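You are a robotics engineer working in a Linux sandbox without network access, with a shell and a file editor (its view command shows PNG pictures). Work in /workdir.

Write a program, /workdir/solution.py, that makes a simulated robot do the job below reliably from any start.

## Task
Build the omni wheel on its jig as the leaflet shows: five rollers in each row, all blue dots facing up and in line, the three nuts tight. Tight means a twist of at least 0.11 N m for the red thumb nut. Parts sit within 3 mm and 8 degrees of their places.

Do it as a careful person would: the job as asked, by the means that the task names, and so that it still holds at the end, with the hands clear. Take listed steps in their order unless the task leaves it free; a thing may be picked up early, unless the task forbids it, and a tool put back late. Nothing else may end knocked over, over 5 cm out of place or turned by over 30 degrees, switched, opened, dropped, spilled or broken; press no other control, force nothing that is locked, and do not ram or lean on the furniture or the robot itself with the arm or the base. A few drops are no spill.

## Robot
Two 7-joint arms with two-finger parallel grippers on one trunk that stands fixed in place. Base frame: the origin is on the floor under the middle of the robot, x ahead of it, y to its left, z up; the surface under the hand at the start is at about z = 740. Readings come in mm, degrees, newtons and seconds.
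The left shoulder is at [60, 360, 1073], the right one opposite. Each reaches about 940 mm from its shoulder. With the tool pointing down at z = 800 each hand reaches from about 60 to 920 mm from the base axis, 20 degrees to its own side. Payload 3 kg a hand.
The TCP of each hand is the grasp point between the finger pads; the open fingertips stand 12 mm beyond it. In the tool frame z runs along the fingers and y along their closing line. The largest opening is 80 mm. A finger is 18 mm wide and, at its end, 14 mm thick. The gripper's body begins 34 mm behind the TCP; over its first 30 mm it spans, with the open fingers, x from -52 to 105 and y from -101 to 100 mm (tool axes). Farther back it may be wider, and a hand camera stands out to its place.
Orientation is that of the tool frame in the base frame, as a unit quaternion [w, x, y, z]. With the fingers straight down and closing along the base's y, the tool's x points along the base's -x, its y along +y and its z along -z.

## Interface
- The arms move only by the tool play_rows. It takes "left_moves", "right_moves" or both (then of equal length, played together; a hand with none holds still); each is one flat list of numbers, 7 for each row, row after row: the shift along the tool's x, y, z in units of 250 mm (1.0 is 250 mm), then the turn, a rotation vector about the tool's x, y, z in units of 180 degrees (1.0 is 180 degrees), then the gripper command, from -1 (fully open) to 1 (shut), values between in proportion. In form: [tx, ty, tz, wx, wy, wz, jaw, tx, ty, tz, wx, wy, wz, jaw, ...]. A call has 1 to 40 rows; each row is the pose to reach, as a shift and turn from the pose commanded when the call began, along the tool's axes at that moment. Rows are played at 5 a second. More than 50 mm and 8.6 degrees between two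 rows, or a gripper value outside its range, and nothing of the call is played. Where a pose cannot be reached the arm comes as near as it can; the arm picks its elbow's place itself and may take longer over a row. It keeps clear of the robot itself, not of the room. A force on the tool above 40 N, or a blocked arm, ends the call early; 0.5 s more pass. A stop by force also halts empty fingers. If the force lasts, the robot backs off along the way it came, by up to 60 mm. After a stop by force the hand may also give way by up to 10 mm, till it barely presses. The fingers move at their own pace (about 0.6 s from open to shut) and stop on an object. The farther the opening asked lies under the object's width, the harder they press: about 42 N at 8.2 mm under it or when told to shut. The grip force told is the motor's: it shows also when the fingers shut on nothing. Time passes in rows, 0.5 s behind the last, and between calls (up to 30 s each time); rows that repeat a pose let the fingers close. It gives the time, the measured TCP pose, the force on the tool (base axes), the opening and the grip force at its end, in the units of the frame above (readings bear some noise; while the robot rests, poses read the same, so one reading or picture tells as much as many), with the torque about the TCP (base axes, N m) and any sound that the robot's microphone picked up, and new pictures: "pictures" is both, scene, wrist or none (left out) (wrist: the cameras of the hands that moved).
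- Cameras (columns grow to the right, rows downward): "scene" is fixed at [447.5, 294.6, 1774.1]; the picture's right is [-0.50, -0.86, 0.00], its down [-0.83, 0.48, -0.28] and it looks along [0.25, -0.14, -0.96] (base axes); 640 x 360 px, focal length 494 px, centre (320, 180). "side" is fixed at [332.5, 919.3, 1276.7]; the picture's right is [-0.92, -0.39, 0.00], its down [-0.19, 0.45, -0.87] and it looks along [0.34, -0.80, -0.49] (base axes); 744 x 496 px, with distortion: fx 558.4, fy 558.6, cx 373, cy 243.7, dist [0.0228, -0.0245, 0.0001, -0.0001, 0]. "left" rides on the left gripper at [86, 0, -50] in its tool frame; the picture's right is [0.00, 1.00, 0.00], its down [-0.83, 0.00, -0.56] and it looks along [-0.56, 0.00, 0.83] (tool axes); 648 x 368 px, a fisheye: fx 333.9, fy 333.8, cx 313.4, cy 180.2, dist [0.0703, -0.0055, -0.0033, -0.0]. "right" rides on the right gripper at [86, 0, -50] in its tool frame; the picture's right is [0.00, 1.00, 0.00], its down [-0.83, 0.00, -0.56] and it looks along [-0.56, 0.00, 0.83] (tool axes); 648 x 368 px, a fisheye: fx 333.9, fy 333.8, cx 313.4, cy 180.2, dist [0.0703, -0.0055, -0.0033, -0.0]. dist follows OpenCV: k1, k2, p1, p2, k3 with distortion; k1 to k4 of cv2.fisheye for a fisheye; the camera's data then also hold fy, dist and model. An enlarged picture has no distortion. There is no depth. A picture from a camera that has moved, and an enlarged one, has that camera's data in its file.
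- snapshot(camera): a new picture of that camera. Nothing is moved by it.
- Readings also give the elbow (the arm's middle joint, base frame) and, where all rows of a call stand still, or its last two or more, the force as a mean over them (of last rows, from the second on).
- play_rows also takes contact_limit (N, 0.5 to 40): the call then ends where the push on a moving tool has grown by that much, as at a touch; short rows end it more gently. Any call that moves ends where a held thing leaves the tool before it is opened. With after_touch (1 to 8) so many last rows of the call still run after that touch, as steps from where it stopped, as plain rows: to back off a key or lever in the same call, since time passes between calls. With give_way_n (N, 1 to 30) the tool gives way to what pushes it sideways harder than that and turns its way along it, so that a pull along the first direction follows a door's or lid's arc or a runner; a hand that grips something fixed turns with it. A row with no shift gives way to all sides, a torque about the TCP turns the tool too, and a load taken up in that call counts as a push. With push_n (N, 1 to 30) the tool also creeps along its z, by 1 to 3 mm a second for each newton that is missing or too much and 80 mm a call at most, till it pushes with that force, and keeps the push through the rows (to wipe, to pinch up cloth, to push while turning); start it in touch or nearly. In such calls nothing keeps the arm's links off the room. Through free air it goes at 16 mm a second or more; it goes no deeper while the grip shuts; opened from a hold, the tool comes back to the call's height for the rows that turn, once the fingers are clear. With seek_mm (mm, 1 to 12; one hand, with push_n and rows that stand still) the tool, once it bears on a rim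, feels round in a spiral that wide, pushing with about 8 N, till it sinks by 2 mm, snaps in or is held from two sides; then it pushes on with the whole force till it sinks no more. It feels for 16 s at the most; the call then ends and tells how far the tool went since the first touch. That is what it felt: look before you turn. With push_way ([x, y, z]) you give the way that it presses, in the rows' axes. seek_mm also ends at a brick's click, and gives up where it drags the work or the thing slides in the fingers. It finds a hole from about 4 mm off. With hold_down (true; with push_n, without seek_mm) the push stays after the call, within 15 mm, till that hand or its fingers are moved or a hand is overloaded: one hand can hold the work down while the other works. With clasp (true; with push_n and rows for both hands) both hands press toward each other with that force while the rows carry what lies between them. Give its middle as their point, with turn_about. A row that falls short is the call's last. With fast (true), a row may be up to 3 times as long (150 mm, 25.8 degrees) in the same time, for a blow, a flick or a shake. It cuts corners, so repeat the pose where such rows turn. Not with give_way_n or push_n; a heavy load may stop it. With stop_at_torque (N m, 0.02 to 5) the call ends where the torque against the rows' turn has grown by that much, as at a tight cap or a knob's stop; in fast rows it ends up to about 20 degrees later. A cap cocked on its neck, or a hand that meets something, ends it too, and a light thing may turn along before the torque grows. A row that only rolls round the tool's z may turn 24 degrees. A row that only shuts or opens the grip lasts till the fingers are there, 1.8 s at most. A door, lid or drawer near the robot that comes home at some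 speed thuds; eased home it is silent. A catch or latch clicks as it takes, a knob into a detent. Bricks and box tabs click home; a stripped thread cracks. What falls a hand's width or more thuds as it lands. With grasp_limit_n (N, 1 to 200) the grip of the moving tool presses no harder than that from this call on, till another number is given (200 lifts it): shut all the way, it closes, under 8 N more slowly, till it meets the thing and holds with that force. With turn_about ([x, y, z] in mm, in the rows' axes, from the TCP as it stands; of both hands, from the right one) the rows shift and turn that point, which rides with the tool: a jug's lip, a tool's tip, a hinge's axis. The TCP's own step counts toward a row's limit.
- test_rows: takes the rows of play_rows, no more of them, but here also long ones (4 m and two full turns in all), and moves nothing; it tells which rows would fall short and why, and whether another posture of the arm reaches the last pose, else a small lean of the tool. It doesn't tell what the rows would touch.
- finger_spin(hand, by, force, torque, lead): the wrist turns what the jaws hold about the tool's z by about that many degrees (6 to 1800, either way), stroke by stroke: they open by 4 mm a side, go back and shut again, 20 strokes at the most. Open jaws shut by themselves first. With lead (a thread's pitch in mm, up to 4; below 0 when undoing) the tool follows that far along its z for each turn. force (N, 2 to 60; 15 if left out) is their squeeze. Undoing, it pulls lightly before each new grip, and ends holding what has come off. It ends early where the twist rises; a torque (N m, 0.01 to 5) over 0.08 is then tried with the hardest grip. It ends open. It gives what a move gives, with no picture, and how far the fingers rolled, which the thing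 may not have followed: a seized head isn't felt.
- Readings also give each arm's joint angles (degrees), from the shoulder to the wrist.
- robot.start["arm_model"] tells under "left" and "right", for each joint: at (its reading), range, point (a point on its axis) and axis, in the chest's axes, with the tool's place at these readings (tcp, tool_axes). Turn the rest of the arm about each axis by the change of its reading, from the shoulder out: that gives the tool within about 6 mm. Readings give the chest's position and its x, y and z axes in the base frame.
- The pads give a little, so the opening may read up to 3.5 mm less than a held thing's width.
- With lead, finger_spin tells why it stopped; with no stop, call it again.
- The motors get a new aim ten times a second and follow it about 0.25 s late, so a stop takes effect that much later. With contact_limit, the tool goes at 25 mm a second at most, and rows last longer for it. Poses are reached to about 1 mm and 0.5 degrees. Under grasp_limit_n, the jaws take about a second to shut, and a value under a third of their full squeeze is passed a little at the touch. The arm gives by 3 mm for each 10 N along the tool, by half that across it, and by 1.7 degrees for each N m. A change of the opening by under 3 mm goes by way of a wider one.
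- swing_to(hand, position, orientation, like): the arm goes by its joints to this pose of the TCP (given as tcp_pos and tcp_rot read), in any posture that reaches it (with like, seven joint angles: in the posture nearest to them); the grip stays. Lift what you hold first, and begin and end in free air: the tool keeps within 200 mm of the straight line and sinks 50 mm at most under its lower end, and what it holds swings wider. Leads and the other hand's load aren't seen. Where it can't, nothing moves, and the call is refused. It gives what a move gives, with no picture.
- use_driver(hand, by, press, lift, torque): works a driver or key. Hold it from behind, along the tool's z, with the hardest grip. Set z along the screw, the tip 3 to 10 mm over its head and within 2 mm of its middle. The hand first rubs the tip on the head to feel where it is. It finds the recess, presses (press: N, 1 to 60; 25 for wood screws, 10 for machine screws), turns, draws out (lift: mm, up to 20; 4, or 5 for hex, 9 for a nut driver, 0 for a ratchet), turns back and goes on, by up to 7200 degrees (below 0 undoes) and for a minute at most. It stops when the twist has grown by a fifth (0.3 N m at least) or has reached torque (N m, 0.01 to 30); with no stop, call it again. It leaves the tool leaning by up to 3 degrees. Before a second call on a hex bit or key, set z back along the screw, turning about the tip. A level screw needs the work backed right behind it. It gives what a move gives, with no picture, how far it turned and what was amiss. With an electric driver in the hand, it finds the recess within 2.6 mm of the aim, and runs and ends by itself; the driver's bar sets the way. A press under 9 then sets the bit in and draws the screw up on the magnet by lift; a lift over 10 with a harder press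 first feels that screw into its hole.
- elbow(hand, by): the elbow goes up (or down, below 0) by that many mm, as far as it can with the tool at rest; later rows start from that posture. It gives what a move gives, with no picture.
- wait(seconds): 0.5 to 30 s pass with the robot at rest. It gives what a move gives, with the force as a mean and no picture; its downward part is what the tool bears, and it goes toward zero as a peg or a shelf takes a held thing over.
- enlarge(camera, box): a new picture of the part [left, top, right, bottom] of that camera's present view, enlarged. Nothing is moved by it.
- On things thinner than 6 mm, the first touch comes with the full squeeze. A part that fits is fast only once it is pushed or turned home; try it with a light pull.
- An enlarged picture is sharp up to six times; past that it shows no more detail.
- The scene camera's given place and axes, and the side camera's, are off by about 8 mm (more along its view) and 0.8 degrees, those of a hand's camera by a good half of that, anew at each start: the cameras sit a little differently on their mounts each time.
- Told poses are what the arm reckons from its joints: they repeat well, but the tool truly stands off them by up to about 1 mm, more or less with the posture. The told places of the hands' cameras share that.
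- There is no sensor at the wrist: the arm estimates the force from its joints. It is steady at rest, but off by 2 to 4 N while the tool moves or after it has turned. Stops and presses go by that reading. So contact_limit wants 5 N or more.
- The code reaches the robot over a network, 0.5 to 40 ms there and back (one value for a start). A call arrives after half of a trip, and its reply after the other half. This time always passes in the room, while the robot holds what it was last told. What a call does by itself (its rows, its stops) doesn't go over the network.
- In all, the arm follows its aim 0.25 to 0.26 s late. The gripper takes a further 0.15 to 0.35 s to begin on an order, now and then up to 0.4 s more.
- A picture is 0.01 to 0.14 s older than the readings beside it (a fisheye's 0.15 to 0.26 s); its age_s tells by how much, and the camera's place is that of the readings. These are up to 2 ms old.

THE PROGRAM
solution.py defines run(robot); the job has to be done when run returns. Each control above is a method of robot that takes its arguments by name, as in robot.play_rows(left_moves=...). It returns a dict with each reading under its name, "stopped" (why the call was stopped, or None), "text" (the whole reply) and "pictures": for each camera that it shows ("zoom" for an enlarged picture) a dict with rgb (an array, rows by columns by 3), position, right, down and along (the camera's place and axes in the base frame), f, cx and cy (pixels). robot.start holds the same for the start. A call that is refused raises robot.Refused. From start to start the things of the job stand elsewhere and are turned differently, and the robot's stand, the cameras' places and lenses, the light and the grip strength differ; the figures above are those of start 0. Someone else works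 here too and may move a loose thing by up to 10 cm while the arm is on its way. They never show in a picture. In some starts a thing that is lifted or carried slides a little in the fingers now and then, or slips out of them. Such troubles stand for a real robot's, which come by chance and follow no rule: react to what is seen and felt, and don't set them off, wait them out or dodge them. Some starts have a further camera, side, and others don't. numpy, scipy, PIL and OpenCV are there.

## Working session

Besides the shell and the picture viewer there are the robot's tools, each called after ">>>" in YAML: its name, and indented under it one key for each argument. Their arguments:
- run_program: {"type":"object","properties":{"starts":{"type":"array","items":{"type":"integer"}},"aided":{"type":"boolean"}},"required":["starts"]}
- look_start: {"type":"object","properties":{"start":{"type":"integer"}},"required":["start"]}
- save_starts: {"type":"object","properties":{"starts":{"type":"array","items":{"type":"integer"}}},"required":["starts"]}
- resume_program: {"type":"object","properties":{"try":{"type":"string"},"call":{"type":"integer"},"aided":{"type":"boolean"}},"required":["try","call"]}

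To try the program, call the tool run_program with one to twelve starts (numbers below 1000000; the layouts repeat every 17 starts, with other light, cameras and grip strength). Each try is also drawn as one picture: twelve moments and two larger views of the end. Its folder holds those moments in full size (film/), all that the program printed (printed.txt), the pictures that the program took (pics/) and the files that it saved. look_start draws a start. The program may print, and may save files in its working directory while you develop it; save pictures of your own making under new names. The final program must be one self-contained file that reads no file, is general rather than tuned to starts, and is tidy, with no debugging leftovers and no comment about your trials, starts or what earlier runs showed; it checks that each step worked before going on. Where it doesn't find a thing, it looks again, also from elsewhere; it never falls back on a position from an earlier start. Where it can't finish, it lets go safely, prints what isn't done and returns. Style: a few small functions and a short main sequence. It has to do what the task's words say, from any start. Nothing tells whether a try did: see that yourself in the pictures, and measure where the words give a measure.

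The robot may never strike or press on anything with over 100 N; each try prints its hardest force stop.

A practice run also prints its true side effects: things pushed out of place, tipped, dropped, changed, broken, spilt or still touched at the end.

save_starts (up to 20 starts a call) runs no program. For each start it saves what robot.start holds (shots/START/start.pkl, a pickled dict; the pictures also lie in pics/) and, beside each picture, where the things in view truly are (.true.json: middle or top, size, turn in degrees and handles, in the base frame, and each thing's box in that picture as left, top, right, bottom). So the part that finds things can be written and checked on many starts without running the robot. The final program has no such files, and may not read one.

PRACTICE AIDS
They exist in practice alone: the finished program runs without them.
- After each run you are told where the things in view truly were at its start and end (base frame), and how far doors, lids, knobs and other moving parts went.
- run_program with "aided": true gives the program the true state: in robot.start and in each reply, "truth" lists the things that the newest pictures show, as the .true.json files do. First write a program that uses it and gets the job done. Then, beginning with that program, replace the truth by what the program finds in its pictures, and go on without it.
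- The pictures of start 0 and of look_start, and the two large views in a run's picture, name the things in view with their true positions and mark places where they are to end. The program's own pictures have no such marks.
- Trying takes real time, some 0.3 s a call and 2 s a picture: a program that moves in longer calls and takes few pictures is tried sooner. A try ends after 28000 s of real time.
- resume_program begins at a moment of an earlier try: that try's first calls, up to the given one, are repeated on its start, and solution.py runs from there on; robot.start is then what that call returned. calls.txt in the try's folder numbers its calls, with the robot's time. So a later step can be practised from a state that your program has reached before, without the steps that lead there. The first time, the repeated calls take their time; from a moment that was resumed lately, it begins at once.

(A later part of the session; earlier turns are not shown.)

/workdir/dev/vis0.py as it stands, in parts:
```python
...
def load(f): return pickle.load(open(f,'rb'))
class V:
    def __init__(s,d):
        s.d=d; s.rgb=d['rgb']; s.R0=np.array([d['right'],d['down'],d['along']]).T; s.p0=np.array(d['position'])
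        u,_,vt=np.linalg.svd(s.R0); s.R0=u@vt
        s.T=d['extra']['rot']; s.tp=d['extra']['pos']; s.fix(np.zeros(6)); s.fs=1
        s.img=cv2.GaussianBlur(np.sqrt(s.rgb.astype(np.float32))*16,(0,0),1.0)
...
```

View /tmp/a.png

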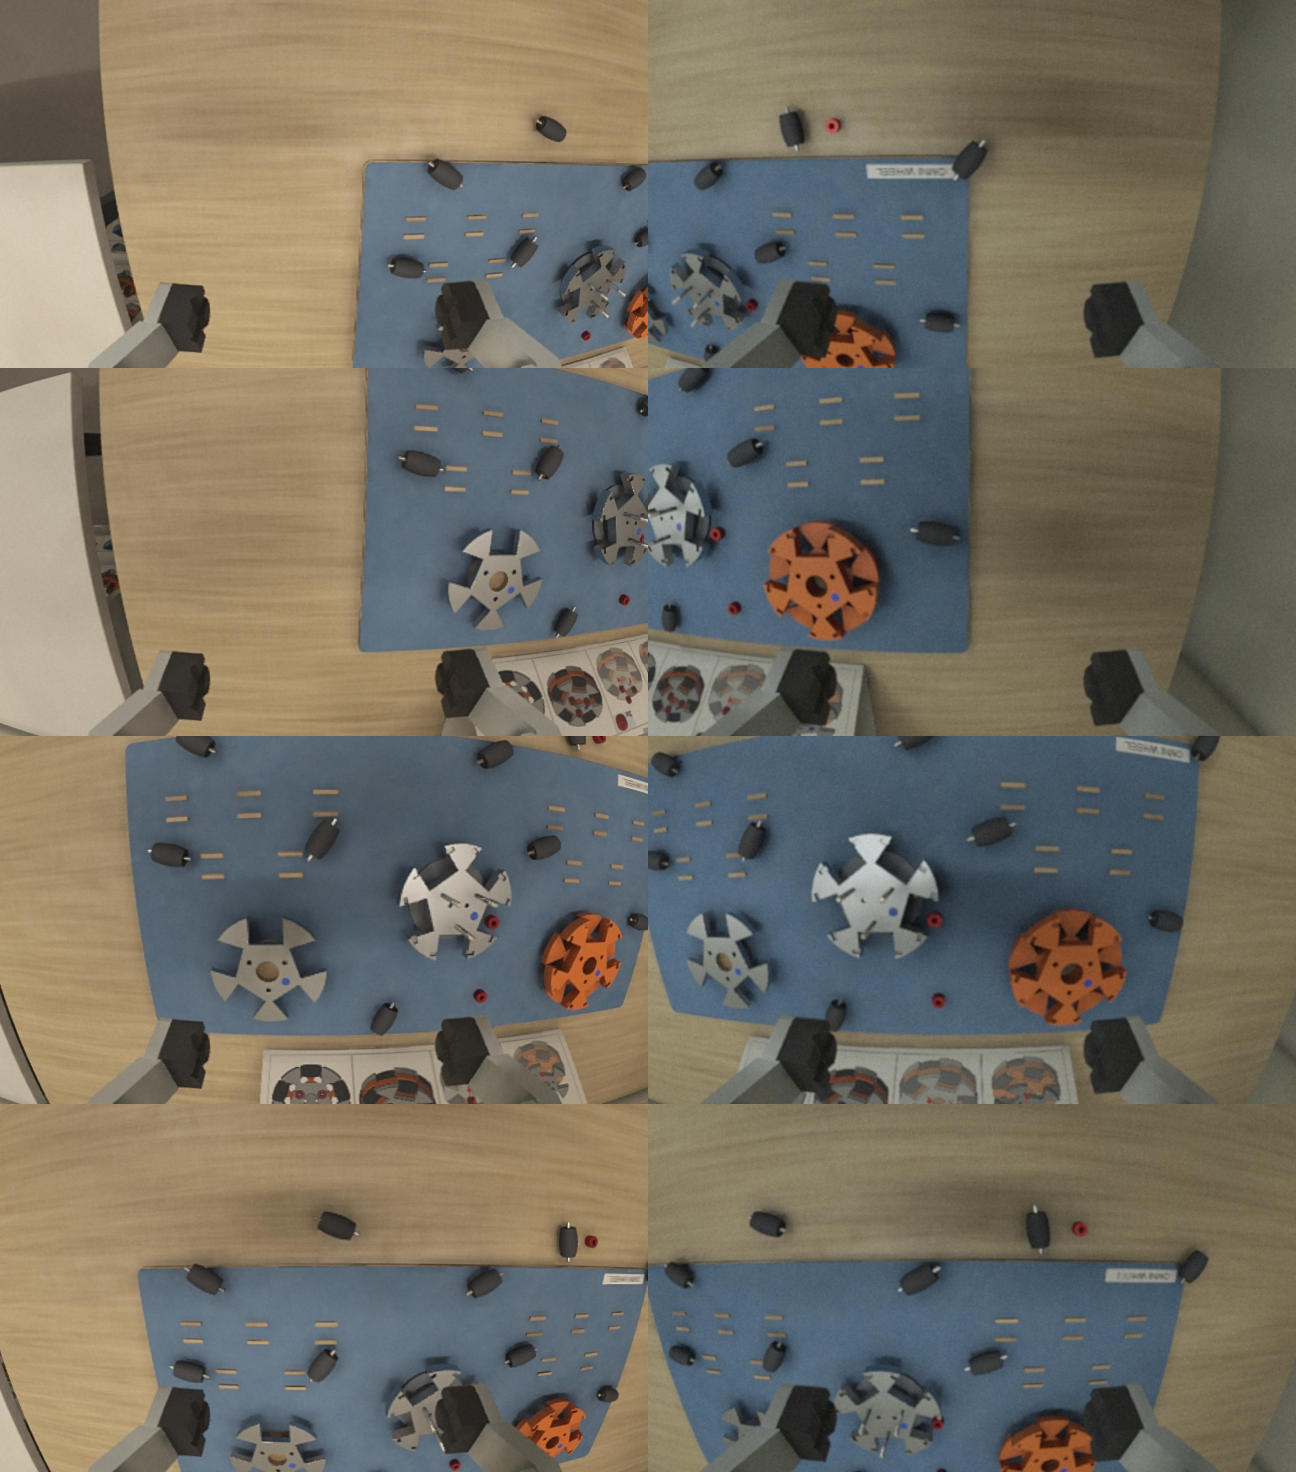

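```bash
cd /workdir; cat > dev/p1_vision.py <<'E'
"""Builds the omni wheel on its jig: rollers, middle plate, rollers, side plate, nuts.

Lengths are in mm and angles in degrees; a pose is a 4 x 4 matrix in the base frame.
"""
from dataclasses import dataclass
from itertools import product

import cv2
import numpy as np
from numpy.linalg import inv, norm
from scipy import ndimage
from scipy.optimize import least_squares
from scipy.spatial.transform import Rotation

# ---------------------------------------------------------------- the kit's measures

TABLE_Z = 740.0
BOARD = 8.0                 # thickness of the blue board
JIG = 30.6                  # the hub's top face over the board
PEDESTAL = 14.0             # height of the blocks that the plates wait on
RIM = 60.35                 # radius of the hub and the plates
CORE = 30.1                 # from the wheel's axis to the back of a roller's pocket
POCKET = 17.65              # half the width of a pocket
AXLE = 51.0                 # from the wheel's axis to a roller's axle
AXLE_DEPTH = 2.4            # a seated axle lies this far under the plate's top face
STUD_CIRCLE = 21.0
STUD_HEIGHT = 39.4
PITCH = 0.8


# ---------------------------------------------------------------- poses

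def shift(x=0.0, y=0.0, z=0.0):
    pose = np.eye(4)
    pose[:3, 3] = x, y, z
    return pose


def turn(x=0.0, y=0.0, z=0.0):
    pose = np.eye(4)
    pose[:3, :3] = cv2.Rodrigues(np.radians([x, y, z]))[0]
    return pose


def from_numbers(numbers):
    return shift(*numbers[:3]) @ turn(*numbers[3:])


def to_numbers(pose):
    return np.r_[pose[:3, 3], Rotation.from_matrix(pose[:3, :3]).as_rotvec(degrees=True)]


def place(pose):
    return pose[:3, 3]


def apply(pose, points):
    return np.asarray(points) @ pose[:3, :3].T + pose[:3, 3]


def moved_to(pose, point):
    return shift(*(point - place(pose))) @ pose


def heading(vector):
    return np.degrees(np.arctan2(vector[1], vector[0]))


def apart(a, b):
    """Distance between two poses, seen from above."""
    return norm(a[:2, 3] - b[:2, 3])


def between(start, end, step, turn_step=8.0):
    """Poses along the straight way from start to end, without the first."""
    way = to_numbers(inv(start) @ end)
    count = int(max(norm(way[:3]) / step, norm(way[3:]) / turn_step)) + 1
    return [start @ from_numbers(way * (i + 1) / count) for i in range(count)]


# ---------------------------------------------------------------- shapes
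# Edges are arrays of point pairs: a point on the edge and one just further along it.

def line(a, b, count):
    share = np.linspace(0, 1, count + 2)[1:-1, None, None] + [[0], [0.01]]
    return np.array(a) + share * np.subtract(b, a)


def arc(middle, radius, count, start=0.0, end=360.0):
    angle = np.radians(start + (end - start) * (np.arange(count)[:, None] + [0.5, 0.51]) / count)
    return middle + radius * np.stack([np.cos(angle), np.sin(angle), 0 * angle], -1)


def lathe(profile):
    """Corners of the solid that (radius, height) pairs sweep round z."""
    return np.vstack([arc([0, 0, z], radius, 48)[:, 0] for radius, z in profile])


def polar(radius, angle):
    return apply(turn(z=angle), [radius, 0, 0])


STUDS = [polar(STUD_CIRCLE, angle) for angle in (0, 120, 240)]
DOT = polar(21.55, 60)


def plate_edges(first_pocket, slots, holes):
    """The top face of a plate, whose x axis runs through a stud."""
    pocket = [line([CORE, -POCKET, 0], [CORE, POCKET, 0], 12), arc(np.zeros(3), RIM, 14, 18, 54)]
    for side in (-1, 1):
        wall, end, near, far = side * POCKET, side * 24.75, AXLE - 2.25, AXLE + 2.25
        pocket.append(line([CORE, wall, 0], [near if slots else 58, wall, 0], 8))
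        if slots:
            pocket += [line([near, wall, 0], [near, end, 0], 3), line([far, wall, 0], [far, end, 0], 3),
                       line([near, end, 0], [far, end, 0], 2)]
    edges = [apply(turn(z=first_pocket + 72 * i), np.vstack(pocket)) for i in range(5)]
    rings = [arc(middle, radius, int(8 + 2 * radius)) for middle, radius in holes + [(DOT, 4.42)]]
    return np.vstack(edges + rings)


@dataclass(eq=False)
class Part:
    name: str
    hull: np.ndarray            # corners of its convex hull
    rests: list                 # its poses when it lies on z = 0
    width: float                # between the fingers
    edges: np.ndarray = None    # of its top face; round parts are known by their silhouette
    first_pocket: float = 0.0
    thickness: float = 0.0


def plate(name, thickness, first_pocket, slots, holes):
    rests = [shift(z=thickness) @ turn(z=angle) for angle in range(0, 72, 3)]
    return Part(name, lathe([(RIM, 0), (RIM, -thickness)]), rests, 63.0,
                plate_edges(first_pocket, slots, holes), first_pocket, thickness)


BORES = [(np.zeros(3), 11.9)] + [(stud, 2.75) for stud in STUDS]
HUB = plate("hub", 14.7, 0, True, [(polar(9, 90), 2.25), (polar(9, -90), 2.25)])
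MIDDLE = plate("middle plate", 23.5, 36, True, BORES)
SIDE = plate("side plate", 9.0, 36, False, BORES)
ROLLER = Part("roller", apply(turn(x=90), lathe([(11 - s * s / 120, s) for s in np.linspace(-16.5, 16.5, 13)])),
              [shift(z=11) @ turn(z=angle) for angle in range(0, 180, 10)], 33.0)
NUT = Part("nut", lathe([(6.4, -5.5), (6.95, -4.6), (6.95, 4.6), (6.4, 5.5)]),
           [shift(z=5.5)] + [shift(z=7) @ turn(z=angle) @ turn(x=90) for angle in range(0, 180, 15)], 14.0)


@dataclass(eq=False)
class Thing:
    part: Part
    pose: np.ndarray


def finger_hulls(opening):
    """Corners of both pads and both shanks, in the tool's frame."""
    pad = np.array(list(product((-9.3, 9.3), (-0.3, 14), (-5.6, 11.5))))
    shank = np.array([(x, y, z) for x in (-10.5, 10.5) for y, z in ((8, -5), (16, -5), (16, -24), (26, -24))])
    return [(piece + [0, opening / 2, 0]) * [1, side, 1] for piece in (pad, shank) for side in (-1, 1)]


def finger_edges(opening):
    """Edges of the pads that stand out against the background, in the tool's frame."""
    edges = np.vstack([line([-8.75, 0, -5.2], [-8.75, 8, -5.2], 10), line([8.3, 0.5, 10.3], [8.3, 8, 10.3], 10)])
    return np.vstack([(edges + [0, opening / 2, 0]) * [1, side, 1] for side in (-1, 1)])


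# ---------------------------------------------------------------- seeing

def camera_pose(picture):
    pose = shift(*picture["position"])
    pose[:3, :3] = Rotation.from_matrix(np.c_[picture["right"], picture["down"], picture["along"]]).as_matrix()
    return pose


def project(lens, camera, points):
    """Pixels at which a camera with that pose sees the points."""
    local = apply(inv(camera), points)
    flat = local[..., :2] / np.maximum(local[..., 2:], 5.0)
    if lens.get("model") == "fisheye":
        radius = np.maximum(norm(flat, axis=-1, keepdims=True), 1e-9)
        angle = np.arctan(radius)
        flat = flat / radius * angle * np.polyval([*lens["dist"][::-1], 1], angle ** 2)
    return flat * [lens["f"], lens.get("fy", lens["f"])] + [lens["cx"] - 0.5, lens["cy"] - 0.5]


def sample(image, pixels):
    grid = np.clip(pixels, -9, 9999).astype(np.float32).reshape(len(pixels), -1, 2)
    return cv2.remap(image, grid, None, cv2.INTER_LINEAR).reshape(pixels.shape[:-1] + image.shape[2:])


class View:
    """A hand camera's picture; mount is how the camera sits off its told pose."""

    def __init__(self, picture, tool, opening, mount):
        self.picture, self.tool, self.opening = picture, tool, opening
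        self.told = camera_pose(picture)
        self.camera = self.told @ mount
        self.rgb = cv2.GaussianBlur(picture["rgb"].astype(np.float32), (0, 0), 1.0)
        self.tone = 16 * np.sqrt(self.rgb)
        self.clear = np.pad(np.ones(np.subtract(self.rgb.shape[:2], 6), np.float32), 3)
        for hull in finger_hulls(opening):
            self.hide(apply(tool, hull))

    def project(self, points):
        return project(self.picture, self.camera, points)

    def hide(self, points):
        """Marks what lies behind a convex body as unseen."""
        cv2.fillConvexPoly(self.clear, cv2.convexHull(self.project(points).round().astype(np.int32)), 0)

    def sees(self, points):
        return sample(self.clear, self.project(points)) > 0.99

    def colours(self, points):
        return sample(self.rgb, self.project(points))

    def slant(self, points):
        """Tangent of the angle between the line of sight and the vertical."""
        ray = points - place(self.camera)
        return norm(ray[..., :2], axis=-1) / np.abs(ray[..., 2])

    def pixel_size(self, point):
        return norm(point - place(self.camera)) / self.picture["f"]


def level_grid(middle, half, step):
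    offsets = np.arange(-round(half / step), round(half / step) + 1) * step
    return middle + np.stack(np.meshgrid(offsets, offsets, [0.0], indexing="ij"), -1)[:, :, 0]


def outline(view, part, pose):
    """The part's edges as they show in this view, in the part's frame."""
    if part.edges is not None:
        return part.edges
    pixels = view.project(apply(pose, part.hull))
    ring = cv2.convexHull(pixels.astype(np.float32), returnPoints=False)[:, 0]
    ring = np.r_[ring, ring[0]]
    way = np.r_[0, np.cumsum(norm(np.diff(pixels[ring], axis=0), axis=1))]
    stops = (np.arange(80)[:, None] + [0.0, 0.05]) * way[-1] / 80
    return np.stack([np.interp(stops, way, column) for column in part.hull[ring].T], -1)


def find_edges(view, edges, reach):
    """For each edge: the nearest real edge within reach pixels, its normal, and whether there is one."""
    pixels, further = np.moveaxis(view.project(edges), 1, 0)
    along = (further - pixels) / (norm(further - pixels, axis=1, keepdims=True) + 1e-12)
    normal = along[:, ::-1] * [-1, 1]
    steps = np.arange(-reach - 1, reach + 1.01, 0.5)
    across = pixels[:, None] + steps[:, None] * normal[:, None]
    profile = sum(sample(view.tone, across + k * along[:, None]) for k in (-1.5, 0, 1.5)) / 3
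    slope = 2 * norm(np.gradient(profile, axis=1), axis=2)
    before, here, after = slope[:, :-2], slope[:, 1:-1], slope[:, 2:]
    merit = ((here > before) & (here >= after) & (here > 2.0)) * np.minimum(here, 12)
    merit = merit * np.exp(-(steps[1:-1] / reach) ** 2) * (sample(view.clear, across)[:, 1:-1] > 0.99)
    best = np.arange(len(edges)), merit.argmax(1)
    bend = np.minimum(before[best] - 2 * here[best] + after[best], -1e-6)
    offset = steps[1:-1][best[1]] + np.clip(0.25 * (before[best] - after[best]) / bend, -0.5, 0.5)
    return pixels + offset[:, None] * normal, normal, (merit[best] > 0) & view.sees(edges[:, 0])


def misfit(view, edges, found):
    pixels, normal, valid = found
    return ((view.project(edges[:, 0]) - pixels) * normal).sum(1)[valid]


def agreement(view, part, pose):
    """The share of the part's outline in sight that lies on an edge of the picture."""
    edges = apply(pose, outline(view, part, pose))
    tolerance = max(0.9, 0.25 / view.pixel_size(place(pose)))
    hits = np.abs(misfit(view, edges, find_edges(view, edges, 3 * tolerance))) < tolerance
    return hits.sum() / max(view.sees(edges[:, 0]).sum(), 0.25 * len(edges))


def soften(errors, scale):
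    """Residuals whose squares give the Cauchy loss, so that stray edges count little."""
    return np.sign(errors) * np.sqrt(np.log1p((errors / scale) ** 2))


def fit(views, part, pose, slack, reaches=(2.0, 1.2, 0.7, 0.5)):
    """Moves the pose, within about slack along and round its own axes, till its outline fits the views."""
    change = np.zeros(6)
    for reach in reaches:
        now, matches = pose @ from_numbers(change), []
        for view in views:
            edges, pixels = outline(view, part, now), max(2.0, reach / view.pixel_size(place(now)))
            matches.append((view, edges, find_edges(view, apply(now, edges), pixels), pixels / 4))

        def residuals(numbers):
            trial = pose @ from_numbers(numbers)
            errors = [soften(misfit(view, apply(trial, edges), found), scale) for view, edges, found, scale in matches]
            return np.concatenate(errors + [numbers / slack])

        change = least_squares(residuals, change, max_nfev=20).x
    return pose @ from_numbers(change)


def edge_directions(view, grid):
    """Edges on a level grid as complex numbers of twice their angle, at most 1 long."""
    tone = sample(view.tone, view.project(grid))
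    slope = np.gradient(tone, axis=0) + 1j * np.gradient(tone, axis=1)
    field = -(slope ** 2).sum(2) / ((np.abs(slope) ** 2).sum(2) + 16)
    return ndimage.gaussian_filter(field * ndimage.binary_erosion(view.sees(grid), iterations=2), 1.0)


def search(view, part, poses, radius):
    """Slides each pose level by up to radius to where it matches best; the best matches come first."""
    middle, eye = place(poses[0]), place(view.camera)
    size = norm(part.hull, axis=1).max()
    step = max(size / 70, radius / 150, view.pixel_size(middle))
    pad = round(2 * size / step)
    grid = level_grid(middle, radius + pad * step, step)
    field, results = edge_directions(view, grid), []
    span = len(field) - 2 * pad
    for pose in poses:
        rays = apply(pose, outline(view, part, pose)) - eye
        flat = ((eye + rays * (middle[2] - eye[2]) / rays[..., 2:]) - middle)[..., :2] / step
        weights = np.exp(-2j * np.angle((flat[:, 1] - flat[:, 0]) @ [1, 1j])).astype(np.complex64)
        cells = np.clip(flat[:, 0].round().astype(int) + pad, 0, 2 * pad)
        score = sum(weight * field[i:i + span, j:j + span] for (i, j), weight in zip(cells, weights)).real
        i, j = np.unravel_index(score.argmax(), score.shape)
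        results.append((score[i, j], shift(*(grid[i + pad, j + pad] - middle)) @ pose))
    return [pose for _, pose in sorted(results, key=lambda result: -result[0])]
E
cat > dev/util.py <<'E'
import pickle,json,glob,sys
import numpy as np
np.set_printoptions(suppress=True,linewidth=200,precision=2)
def loadview(f,mount=np.eye(4)):
    d=pickle.load(open(f,'rb')); e=d['extra']; T=shift(*e['pos']); T[:3,:3]=e['rot']
    return View(d,T,e['w'],e.get('mount',mount))
def truth(s):
    T={}
    for f in glob.glob(f'/workdir/shots/{s%17}/pics/*.true.json'):
        for t in json.load(open(f))['things']: T[(t['name'],tuple(t['centre']))]=t
    return list(T.values())
def draw(v,items,name=None,k=1):
    im=cv2.resize(np.ascontiguousarray(v.picture['rgb'][:,:,::-1]),None,fx=k,fy=k,interpolation=cv2.INTER_CUBIC)
    for part,pose in items:
        P=apply(pose,outline(v,part,pose))[:,0]
        for u,s in zip(v.project(P),v.sees(P)):
            if np.all(np.abs(u)<5000): cv2.circle(im,tuple(int(x) for x in np.round(((u+.5)*k-.5)*16)),14,(0,255,0) if s else (255,0,255),-1,cv2.LINE_AA,4)
    if name: cv2.imwrite(name,im)
    return im
E
cat > /tmp/t.py <<'E'
exec(open('/workdir/dev/p1_vision.py').read()); exec(open('/workdir/dev/util.py').read())
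rows=[]
for s in (0,3,5,6,7,9):
    vs=[loadview(f) for f in sorted(glob.glob(f'/workdir/runs/006_start{s}/sv_*.pkl'))]
    G=level_grid(np.array([600,0,755.]),660,1.5)[220:700]
    sl=np.array([np.where(v.sees(G),v.slant(G),9) for v in vs]); C=np.array([v.colours(G) for v in vs])
    im=np.take_along_axis(C,sl.argmin(0)[None,...,None],0)[0]
    rows.append(im[::-1,::-1,::-1])
cv2.imwrite('/tmp/a.png',np.vstack([np.hstack(rows[i:i+2]) for i in (0,2,4)]))
E
python3 /tmp/t.py
```

```text
[ WARN:0@3.731] global loadsave.cpp:1063 imwrite_ Unsupported depth image for selected encoder is fallbacked to CV_8U.
```

View /tmp/a.png

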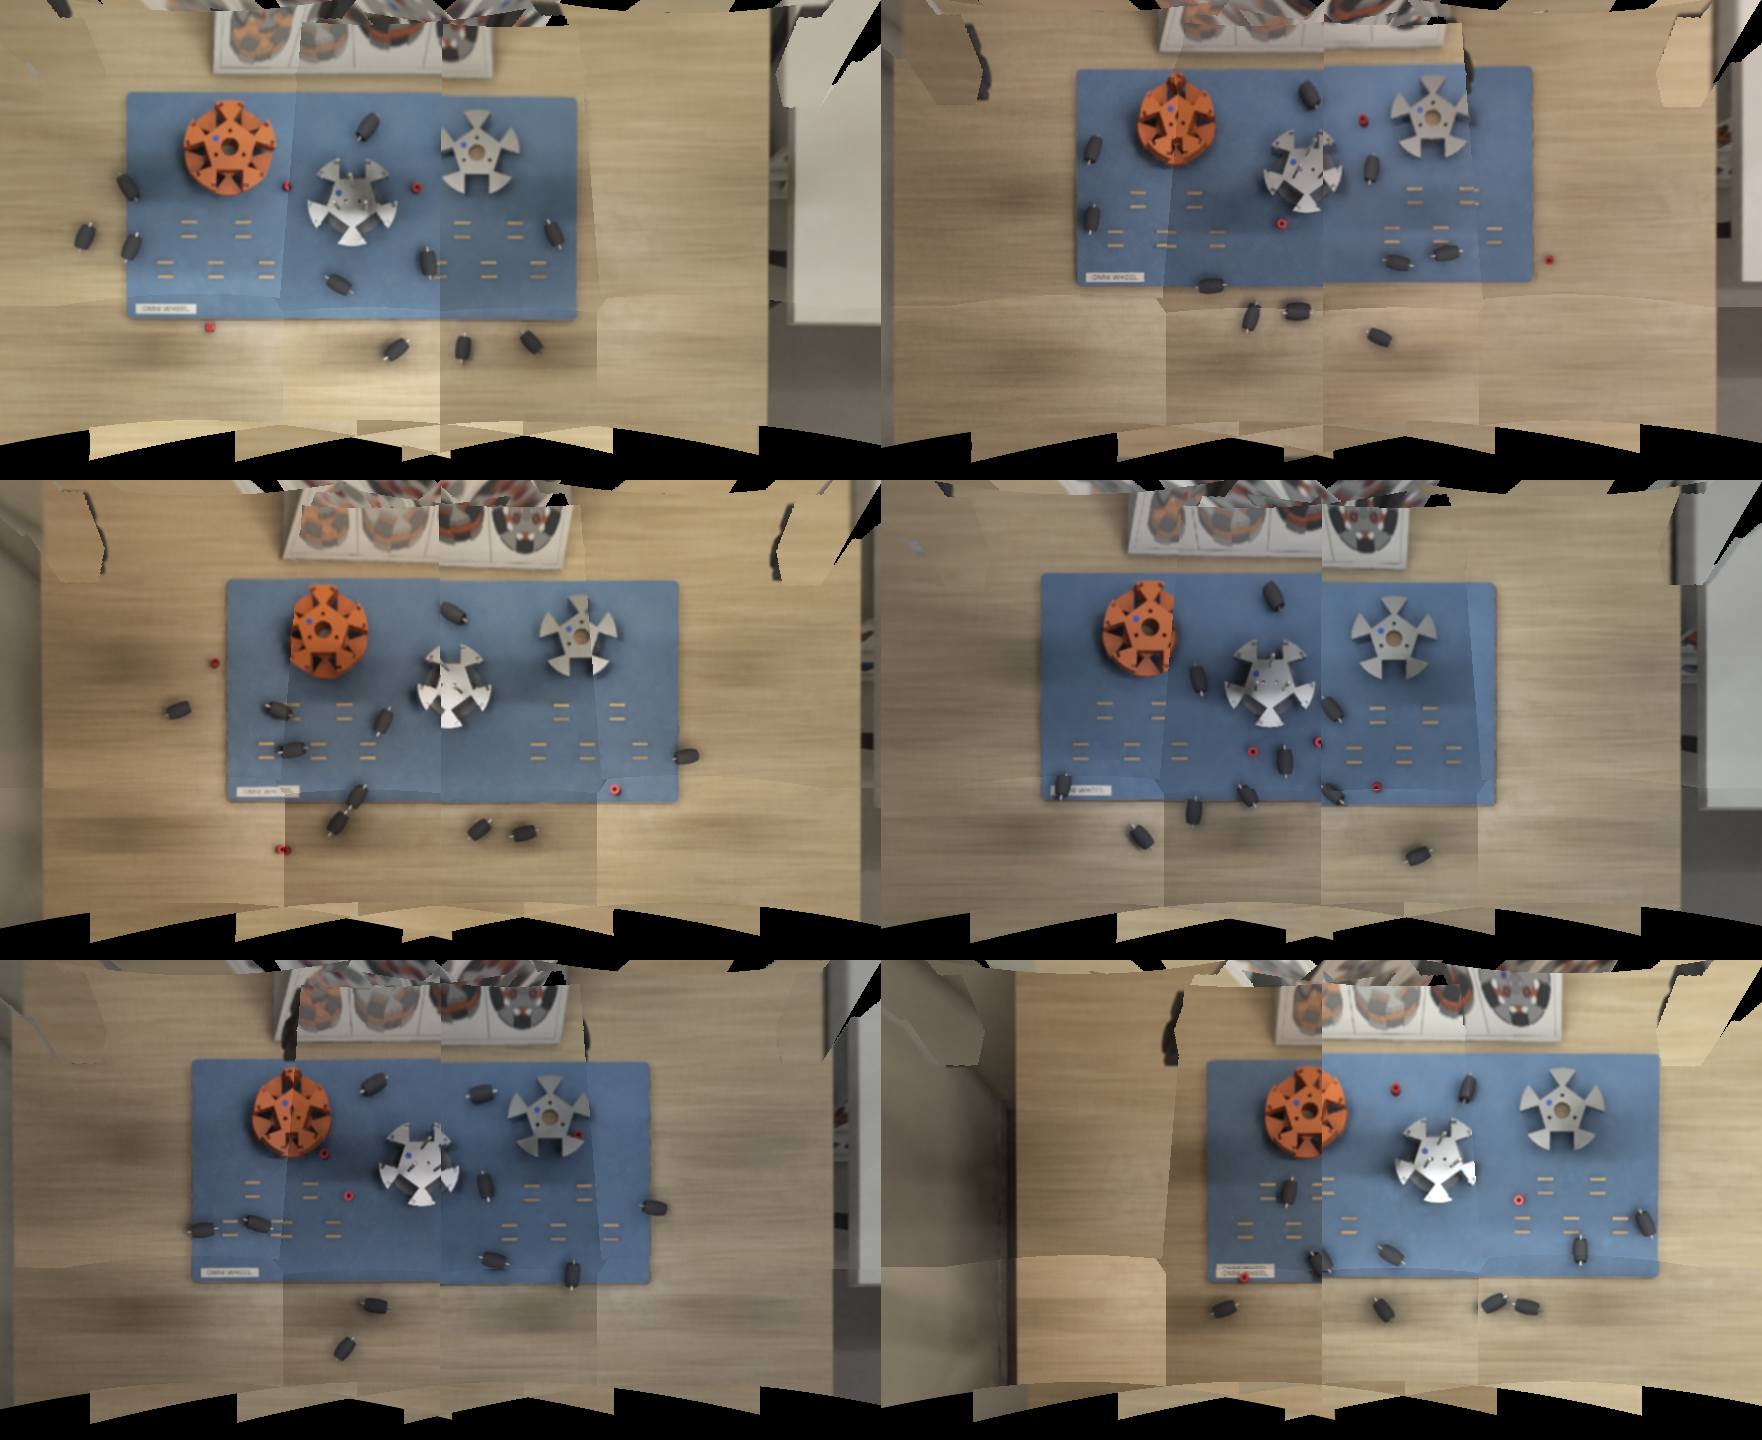

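```bash
cd /workdir; python3 - <<'E'
s=open('dev/p1_vision.py').read()
i=s.index('def search(')
s=s[:i]+'''def search(view, part, poses, radius, count=1):
    """Slides the poses level by up to radius; gives the best matches, each at a place of its own."""
    middle, eye = place(poses[0]), place(view.camera)
    size = norm(part.hull, axis=1).max()
    step = max(size / 50, radius / 110, view.pixel_size(middle))
    pad = round(2 * size / step)
    grid = level_grid(middle, radius + pad * step, step)
    field, scores = edge_directions(view, grid), []
    span = len(field) - 2 * pad
    for pose in poses:
        rays = apply(pose, outline(view, part, pose)) - eye
        flat = (eye + rays * (middle[2] - eye[2]) / rays[..., 2:] - middle)[..., :2] / step
        weights = np.exp(-2j * np.angle((flat[:, 1] - flat[:, 0]) @ [1, 1j])).astype(np.complex64)
        cells = np.clip(flat[:, 0].round().astype(int) + pad, 0, 2 * pad)
        scores.append(sum(weight * field[i:i + span, j:j + span] for (i, j), weight in zip(cells, weights)).real)
    best, which = np.max(scores, 0), np.argmax(scores, 0)
    peaks = np.argwhere(best == ndimage.maximum_filter(best, pad))
    peaks = peaks[np.argsort(-best[tuple(peaks.T)])[:count]]
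    return [shift(*(grid[i + pad, j + pad] - middle)) @ poses[which[i, j]] for i, j in peaks]


def hues(rgb):
    """Red against green and blue against green, as logarithms."""
    level = np.log(rgb + 6.0)
    return level[..., 0] - level[..., 1], level[..., 2] - level[..., 1]


def is_red(rgb):
    red, blue = hues(rgb)
    return (red > 0.3) & (red + blue > 0.33)


def is_orange(rgb):
    red, blue = hues(rgb)
    return (red > 0.33) & (blue < -0.22)


def is_blue(rgb):
    red, blue = hues(rgb)
    return blue - red > 0.25


def is_black(rgb):
    red, blue = hues(rgb)
    return (np.abs(red) < 0.22) & (np.abs(blue - red) < 0.36) & (rgb.max(-1) < 125)


def body_colours(view, part, pose):
    """Colours just inside the outline of a roller or a nut."""
    points = apply(pose, 0.75 * outline(view, part, pose)[:, 0])
    return view.colours(points)[view.sees(points)]


def likeness(view, part, pose):
    """How well, from 0 to 1, outline and colour show that part there."""
    if part.edges is not None:
        return agreement(view, part, pose)
    right = (is_red if part is NUT else is_black)(body_colours(view, part, pose))
    return agreement(view, part, pose) * min(1.0, right.sum() / (0.7 * len(right) + 1))


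def dot_contrast(view, pose):
    """How much bluer a plate is at its dot than beside it."""
    inner, outer = (apply(pose, arc(DOT, radius, 16)[:, 0]) for radius in (2.2, 7.0))
    if view.sees(inner).mean() < 0.5:
        return 0.0
    blueness = [-np.median(np.subtract(*hues(view.colours(points)))) for points in (inner, outer)]
    return blueness[0] - blueness[1]


def identify_plate(view, pose):
    """Tells which plate has a side plate's outline at that pose, and turns it by its blue dot."""
    bore = apply(pose, arc(np.zeros(3), 11.9, 32))
    has_bore = (np.abs(misfit(view, bore, find_edges(view, bore, 3))) < 1.2).sum() > 20
    orange = is_orange(view.colours(apply(pose, arc(np.zeros(3), 27, 32)[:, 0]))).mean() > 0.5
    part = MIDDLE if orange else SIDE if has_bore else HUB
    turns = [pose @ turn(z=SIDE.first_pocket - part.first_pocket + 72 * i) for i in range(5)]
    return Thing(part, max(turns, key=lambda turned: dot_contrast(view, turned)))


def aimed_at(view, z):
    """The point at that height in the middle of the picture."""
    return place(view.camera) + view.camera[:3, 2] * (z - view.camera[2, 3]) / view.camera[2, 2]


def best_of(sightings, gap):
    """From (merit, thing) pairs, the best thing at each place."""
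    things = []
    for _, thing in sorted(sightings, key=lambda sighting: -sighting[0]):
        if all(apart(thing.pose, other.pose) > gap for other in things):
            things.append(thing)
    return things


def find_plates(views):
    sightings = []
    for view, z in product(views, (TABLE_Z + 30, TABLE_Z + 6)):
        for pose in search(view, SIDE, [shift(*aimed_at(view, z)) @ rest for rest in SIDE.rests[::2]], 220, 3):
            pose = fit([view], SIDE, pose, [9, 9, 15, 0.3, 0.3, 5], (5, 3, 2))
            thing = identify_plate(view, pose)
            merit, dot = agreement(view, thing.part, thing.pose), dot_contrast(view, thing.pose)
            in_sight = view.sees(apply(pose, SIDE.edges[:, 0])).mean()
            if merit > 0.55 and dot > 0.08 and in_sight > 0.7:
                sightings.append((merit * in_sight - 0.2 * view.slant(place(pose)), thing))
    return best_of(sightings, 40)


def blobs(view, part):
    """Places in a view that have the colour and the size of a roller or a nut."""
    grid = level_grid(aimed_at(view, TABLE_Z + 14), 330, 1.5)
    rgb, seen = view.colours(grid), view.sees(grid) & (view.slant(grid) < 1.3)
    if part is NUT:
        mask, size = is_red(rgb), 9
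    else:
        light = rgb.max(-1)
        mask, size = (light < 0.68 * ndimage.grey_closing(light, 31)) & is_black(rgb), 13
    share = ndimage.gaussian_filter(1.0 * (mask & seen), size / 3)
    return grid[(share == ndimage.maximum_filter(share, 2 * size)) & (share > 0.3)]


def recognise(view, part, near, radius):
    """The best pose for a roller or a nut lying within radius of a point, and its likeness."""
    results = []
    for poses in ([part.rests] if part is ROLLER else [part.rests[:1], part.rests[1:]]):
        pose = search(view, part, [moved_to(rest, near) for rest in poses], radius)[0]
        pose = fit([view], part, pose, [5, 5, 5, 3, 0.01, 8] if part is ROLLER else [5, 5, 5, 0.3, 3, 0.01])
        results.append((likeness(view, part, pose), pose))
    return max(results, key=lambda result: result[0])


def find_small(views, part, possible):
    """Rollers or nuts in these views, at places that are possible."""
    sightings = []
    for view in views:
        for point in filter(possible, blobs(view, part)):
            merit, pose = recognise(view, part, point, 8)
            if merit > 0.5:
                sightings.append((merit - 0.5 * view.slant(point), Thing(part, pose)))
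    return best_of(sightings, 21 if part is ROLLER else 15)


def find_board(views):
    """The blue board's pose, with x pointing away from the robot, and its half size."""
    grid = level_grid(np.array([600, 0, TABLE_Z + BOARD]), 690, 3.0)
    votes = sum(view.sees(grid) * (2 * is_blue(view.colours(grid)) - 1) / (0.3 + view.slant(grid)) ** 2
                for view in views)
    labels, count = ndimage.label(ndimage.binary_opening(votes > 0, iterations=2))
    if not count:
        return None
    cells = grid[labels == 1 + np.bincount(labels.ravel())[1:].argmax()]
    (x, y), _, angle = cv2.minAreaRect(cells[:, :2].astype(np.float32))
    pose = shift(x, y, TABLE_Z + BOARD) @ turn(z=(angle + 45) % 90 - 45)
    return pose, np.abs(apply(inv(pose), cells)).max(0)[:2]
'''
s=s.replace('''        self.camera = self.told @ mount
''','''        self.camera = self.told if mount is None else self.told @ mount
''').replace('''        for hull in finger_hulls(opening):
            self.hide(apply(tool, hull))
''','''        for hull, side in product(finger_hulls(opening), (-7, 0, 7) if mount is None else (0,)):
            self.hide(apply(tool, np.vstack([hull + [0, side, side], hull + [0, side, -side]])))
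''')
open('dev/p1_vision.py','w').write(s)
E
sed -i 's/def loadview(f,mount=np.eye(4))/def loadview(f,mount=None)/' dev/util.py
cat > dev/t_survey.py <<'E'
exec(open('/workdir/dev/p1_vision.py').read()); exec(open('/workdir/dev/util.py').read())
import time
NM={'black roller':ROLLER,'red thumb nut':NUT,'silver wheel hub':HUB,'silver side plate':SIDE,'orange middle plate':MIDDLE}
for s in (0,3,5,6,7,9,11,13,14,1):
    vs=[loadview(f) for f in sorted(glob.glob(f'/workdir/runs/006_start{s}/sv_*.pkl'))]
    t0=time.time(); B,half=find_board(vs); t1=time.time(); P=find_plates(vs); t2=time.time()
    def poss(p):
        q=apply(inv(B),p); return q[0]<half[0]+10 and abs(q[1])<half[1]+250 and q[0]>-half[0]-250
    Rr=find_small(vs,ROLLER,lambda p:poss(p) and all(norm((p-place(t.pose))[:2])>62 for t in P)); N=find_small(vs,NUT,poss); t3=time.time()
    print('start',s,to_numbers(B)[[0,1,5]],half,len(P),len(Rr),len(N),np.diff([t0,t1,t2,t3]))
    errs=[]
    for th in P+Rr+N:
        c=min((t for t in truth(s) if NM[t['name']] is th.part),key=lambda t:norm(place(th.pose)-t['centre']))
        e=place(th.pose)-c['centre']
        if th.part is ROLLER: ye=(heading(th.pose[:3,1])-c['yaw']+90)%180-90 if c['tilt']==0 else 0
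        else: ye=heading(th.pose[:3,0]) if th.part is not NUT else 90*(abs(th.pose[2,2])<.5)-c['tilt']
        if th.part.edges is not None or norm(e)>9 or abs(ye)>8: print('   ',th.part.name,place(th.pose),e,round(ye,1))
E
python3 dev/t_survey.py
```

```text
start 0 [684. 135.   0.] [168. 339.] 3 10 4 [0.32 4.29 3.19]
    side plate [750.53 -57.94 774.73] [2.53 2.06 7.73] -0.3
    hub [678.75 129.81 788.8 ] [ 4.75 -0.19 -2.2 ] -0.3
    middle plate [750.26 321.69 796.73] [ 3.26  1.69 22.73] -0.4
    roller [564.57 149.6  772.81] [ 5.57 -0.4  13.81] -0.4
    roller [463.91  67.39 762.85] [ 3.91  1.39 11.85] -0.4
    roller [618.58 457.86 772.47] [ 5.58 -0.14 13.47] 0.1
    roller [595.53  23.85 774.85] [ 4.53  2.85 15.85] 0.9
    roller [703.55 462.34 771.01] [ 4.55  0.34 12.01] -0.4
    roller [633.36 528.73 762.79] [ 5.36 -0.27 11.79] -0.5
    roller [789.36 109.02 769.11] [ 4.36 -0.98 10.11] 0.2
    nut [497.03 345.45 757.97] [ 4.03  1.45 10.97] 0
    nut [723.35  32.81 741.83] [ 23.35  -5.19 -11.17] 0
start 3 [727.5  25.5   0. ] [166.5 337.5] 2 14 4 [0.24 4.13 4.45]
    hub [726.07  27.81 775.44] [  2.07  -2.19 -15.56] 0.1
    side plate [ 804.45 -164.64  768.21] [ 6.45 -4.64  1.21] 0.3
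    roller [ 595.01 -114.57  762.3 ] [ 8.01 -5.57  3.3 ] -0.2
    roller [483.96 -86.92 747.89] [ 6.96 -5.92 -3.11] 0.1
    roller [ 608.98 -186.21  760.63] [ 7.98 -4.21  1.63] -0.4
    roller [753.34 183.59 751.04] [  -9.66 -160.41   -7.96] -22.2
    roller [764.57 -21.75 752.83] [36.57 48.25 -6.17] -5.9
    roller [715.43  82.35 752.7 ] [-128.57   62.35   -6.3 ] -21.7
    roller [752.88 252.09 753.04] [-10.12 -91.91  -5.96] 79.0
    nut [ 597.58 -340.89  737.56] [ 6.58 -5.89 -7.44] 0
    nut [655.74  57.29 741.55] [  3.74  -4.71 -11.45] 0
    nut [819.59 -60.16 735.78] [ 15.59  -3.16 -17.22] 90
    nut [775.44 239.05 755.02] [123.44 177.05   2.02] 90
start 5 [ 676.5 -100.5    0. ] [166.5 253.5] 3 12 5 [0.25 4.06 5.69]
    side plate [ 748.33 -207.7   767.72] [0.33 2.3  0.72] 0.0
    hub [676.14 -18.49 776.83] [  2.14   1.51 -14.17] 0.0
    middle plate [747.44 169.1  788.73] [ 0.44 -0.9  14.73] 0.1
    roller [758.93 235.92 765.66] [118.93  -6.08   6.66] 0
    roller [698.49 194.38 754.15] [ 58.49 -47.62  -4.85] 0
    nut [755.86 199.4  762.04] [  40.86 -138.6    17.04] 90
    nut [714.41 153.74 770.55] [  -0.59 -184.26   25.55] 0
start 6 [679.5  82.5   0. ] [172.5 337.5] 3 12 6 [0.25 4.27 4.58]
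    side plate [ 743.22 -108.86  772.53] [-4.78  1.14  5.53] -0.0
    hub [677.08  81.24 790.3 ] [ 3.08  1.24 -0.7 ] -0.2
    middle plate [748.75 271.31 798.6 ] [ 1.75  1.31 24.6 ] -0.3
    roller [569.5   58.58 776.64] [ 3.5   2.58 17.64] 0.5
    roller [488.69 188.58 765.67] [ 0.69  0.58 12.67] 0
    roller [452.63 272.4  765.41] [ 1.63  2.4  14.41] 0.3
    roller [513.33 111.13 775.24] [ 0.33  1.13 16.24] 0.1
    roller [643.49 -19.72 767.61] [-4.51 -0.72  8.61] 0.6
    roller [529.16 385.64 771.59] [ 2.16  0.64 12.59] 0.6
    roller [684.22 179.61 775.19] [ 1.22 -0.39 16.19] 0.4
    roller [516.95 -19.44 768.  ] [-5.05 -1.44  9.  ] -0.5
    roller [801.95  74.26 772.84] [ 0.95  1.26 13.84] 0.4
    roller [726.81 118.98 750.71] [ 43.81 -61.02  -8.29] -21.5
    roller [791.74 206.88 756.89] [108.74  26.88  -2.11] -75.6
    nut [582.62 103.13 766.48] [ 2.62  1.13 13.48] 0
    nut [596.46   7.26 765.37] [ 2.46  1.26 12.37] 0
    nut [590.1   89.12 749.12] [ 10.1  -12.88  -3.88] 0
    nut [788.65 229.37 754.11] [208.65 127.37   1.11] 90
    nut [742.96 245.71 755.7 ] [162.96 143.71   2.7 ] 0
start 7 [676.5  28.5   0. ] [169.5 340.5] 3 11 9 [0.26 4.23 4.98]
    side plate [ 747.27 -162.22  767.89] [-0.73 -2.22  0.89] 0.4
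    hub [679.1   33.43 775.53] [  5.1    3.43 -15.47] 0.1
    middle plate [751.77 225.09 780.63] [4.77 5.09 6.63] 0.1
    roller [727.59  -5.24 755.83] [-60.41  53.76  -3.17] 0
    nut [771.85 174.43 755.66] [76.85  2.43  2.66] 90
    nut [755.73 259.24 763.72] [60.73 87.24 10.72] 0
    nut [708.66 191.24 746.99] [13.66 19.24 -6.01] 0
    nut [777.47 272.73 751.99] [ 82.47 100.73  -1.01] 0
    nut [770.   253.38 752.9 ] [75.   81.38 -0.1 ] 90
    nut [811.48 226.29 752.77] [116.48  54.29  -0.23] 0
start 9 [ 682.5 -169.5    0. ] [169.5 337.5] 3 13 6 [0.24 4.06 3.93]
    side plate [ 757.15 -360.98  770.42] [ 9.15 -0.98  3.42] -0.4
    hub [ 683.81 -170.09  779.84] [  9.81  -0.09 -11.16] -0.4
    middle plate [748.63  25.74 783.45] [1.63 5.74 9.45] -0.1
    roller [463.27 -93.68 754.16] [10.27 -0.68  3.16] -0.3
    roller [ 548.38 -104.93  764.43] [11.38  0.07  5.43] 0
    roller [ 468.91 -308.28  751.74] [ 9.91 -1.28  0.74] 0
    roller [541.19  -4.04 764.7 ] [13.19 -3.04  5.7 ] 0
    roller [ 474.68 -258.06  752.41] [10.68 -2.06  1.41] 0
    roller [ 594.68 -482.13  764.58] [10.68  2.87  5.58] 0
    roller [ 551.05 -388.65  763.68] [ 8.05 -0.65  4.68] 0
    roller [ 793.55 -218.48  758.68] [ 9.55 -1.48 -0.32] 0
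    roller [ 660.47 -112.64  749.78] [123.47  -7.64  -9.22] 0
    roller [771.45  80.65 760.68] [133.45  36.65   1.68] 0
    roller [785.82 -23.08 753.08] [147.82 -67.08  -5.92] 0
    nut [ 629.22 -293.79  743.15] [11.22  2.21 -9.85] 0
    nut [ 800.27 -111.43  744.66] [15.27 -1.43 -8.34] 0
    nut [786.05 -29.75 754.35] [ 1.05 80.25  1.35] 90
    nut [734.98  39.66 758.25] [-50.02 149.66   5.25] 0
    nut [780.04  12.64 755.59] [ -4.96 122.64   2.59] 0
start 11 [673.5 103.5   0. ] [166.5 262.5] 3 12 4 [0.24 4.05 3.72]
    side plate [ 752.38 -156.84  765.02] [ 4.38  3.16 -1.98] 0.2
    hub [679.53  32.04 773.63] [  5.53   2.04 -17.37] 0.4
    middle plate [744.19 217.85 788.89] [-2.81 -2.15 14.89] -0.1
    roller [611.45 137.3  767.83] [-2.55 -1.7   8.83] 0.1
    roller [696.51 335.64 769.45] [-4.49 -0.36 10.45] 0.5
    roller [623.99  32.55 754.32] [   9.99 -106.45   -4.68] -18.4
    roller [658.8  -21.4  753.43] [43.8  82.6  -5.57] 25.8
    nut [799.28  83.98 741.19] [  6.28  -3.02 -11.81] 0
    nut [481.68 218.96 754.11] [  9.68 -13.04   9.11] 0
start 13 [ 684.44 -201.05   -0.8 ] [167.42 206.15] 3 15 4 [0.24 4.07 4.44]
    hub [683.02 -71.08 783.03] [ 9.02 -1.08 -7.97] -0.5
    side plate [ 754.91 -260.51  774.78] [ 6.91 -0.51  7.78] -0.4
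    middle plate [737.84 119.47 786.02] [-9.16 -0.53 12.02] -0.2
    roller [419.32  61.54 756.95] [-8.68  0.54  5.95] 0.0
    roller [ 663.98 -390.66  771.13] [ 5.98  1.34 12.13] -0.3
    roller [ 516.49 -134.78  768.34] [5.49 0.22 9.34] 0.4
    roller [582.52 -34.91 768.82] [ 9.52 -1.91  9.82] -0.1
    roller [ 560.59 -434.57  759.11] [8.59 2.43 8.11] -0.4
    roller [518.32 143.84 764.06] [-10.68  -1.16   5.06] -0.3
    roller [ 601.3  -229.84  767.91] [7.3  2.16 8.91] -0.7
    roller [546.83  39.25 766.36] [-7.17  1.25  7.36] 0.3
    roller [560.91 -30.78 763.83] [-12.09   2.22   4.83] 0.1
    roller [ 793.72 -157.31  768.87] [ 4.72 -1.31  9.87] 0.2
    roller [825.82 -11.51 764.62] [ 8.82 -2.51  5.62] -0.8
    roller [540.42 140.97 765.71] [11.42 -4.03  6.71] -0.3
    roller [609.86 -69.29 757.47] [ 36.86 -36.29  -1.53] 38.2
    roller [734.19 -42.32 757.73] [-82.81 -33.32  -1.27] 83.6
    roller [ 690.06 -230.19  750.93] [96.06  1.81 -8.07] -6.5
    nut [ 500.85 -365.69  756.65] [ 5.85 -0.69 11.65] 0
    nut [ 477.02 -269.42  753.82] [ 8.02 -2.42  8.82] 0
    nut [812.68 147.56 752.15] [-9.32 -0.44 -0.85] 0
    nut [724.8  133.87 755.23] [-97.2  -14.13   2.23] 90
start 14 [673.5  82.5   0. ] [166.5 334.5] 3 10 4 [0.24 3.97 4.51]
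    side plate [ 748.55 -103.14  767.53] [0.55 6.86 0.53] 0.5
    hub [674.96  79.75 775.47] [  0.96  -0.25 -15.53] -0.3
    middle plate [746.03 269.81 780.99] [-0.97 -0.19  6.99] -0.2
    roller [ 632.1  -224.24  763.59] [2.1  8.76 4.59] 1.0
    nut [768.91 221.74 756.18] [-17.09 244.74   3.18] 90
start 1 [675.   31.5   0. ] [168.  337.5] 3 10 6 [0.26 4.13 3.7 ]
    side plate [ 747.4  -159.64  774.46] [-0.6   0.36  7.46] -0.0
    hub [673.67  30.77 780.63] [ -0.33   0.77 -10.37] -0.1
    middle plate [746.03 219.47 785.42] [-0.97 -0.53 11.42] -0.2
    roller [693.91 340.82 767.57] [-3.09  1.82  8.57] 0.1
    roller [ 540.58 -248.27  768.64] [-1.42 -2.27  9.64] 1.3
    nut [735.76 240.31 750.98] [ 91.76 126.31  -2.02] 90
    nut [771.03 170.63 755.26] [127.03  56.63   2.26] 90
    nut [701.85 187.91 754.32] [57.85 73.91  1.32] 0
```

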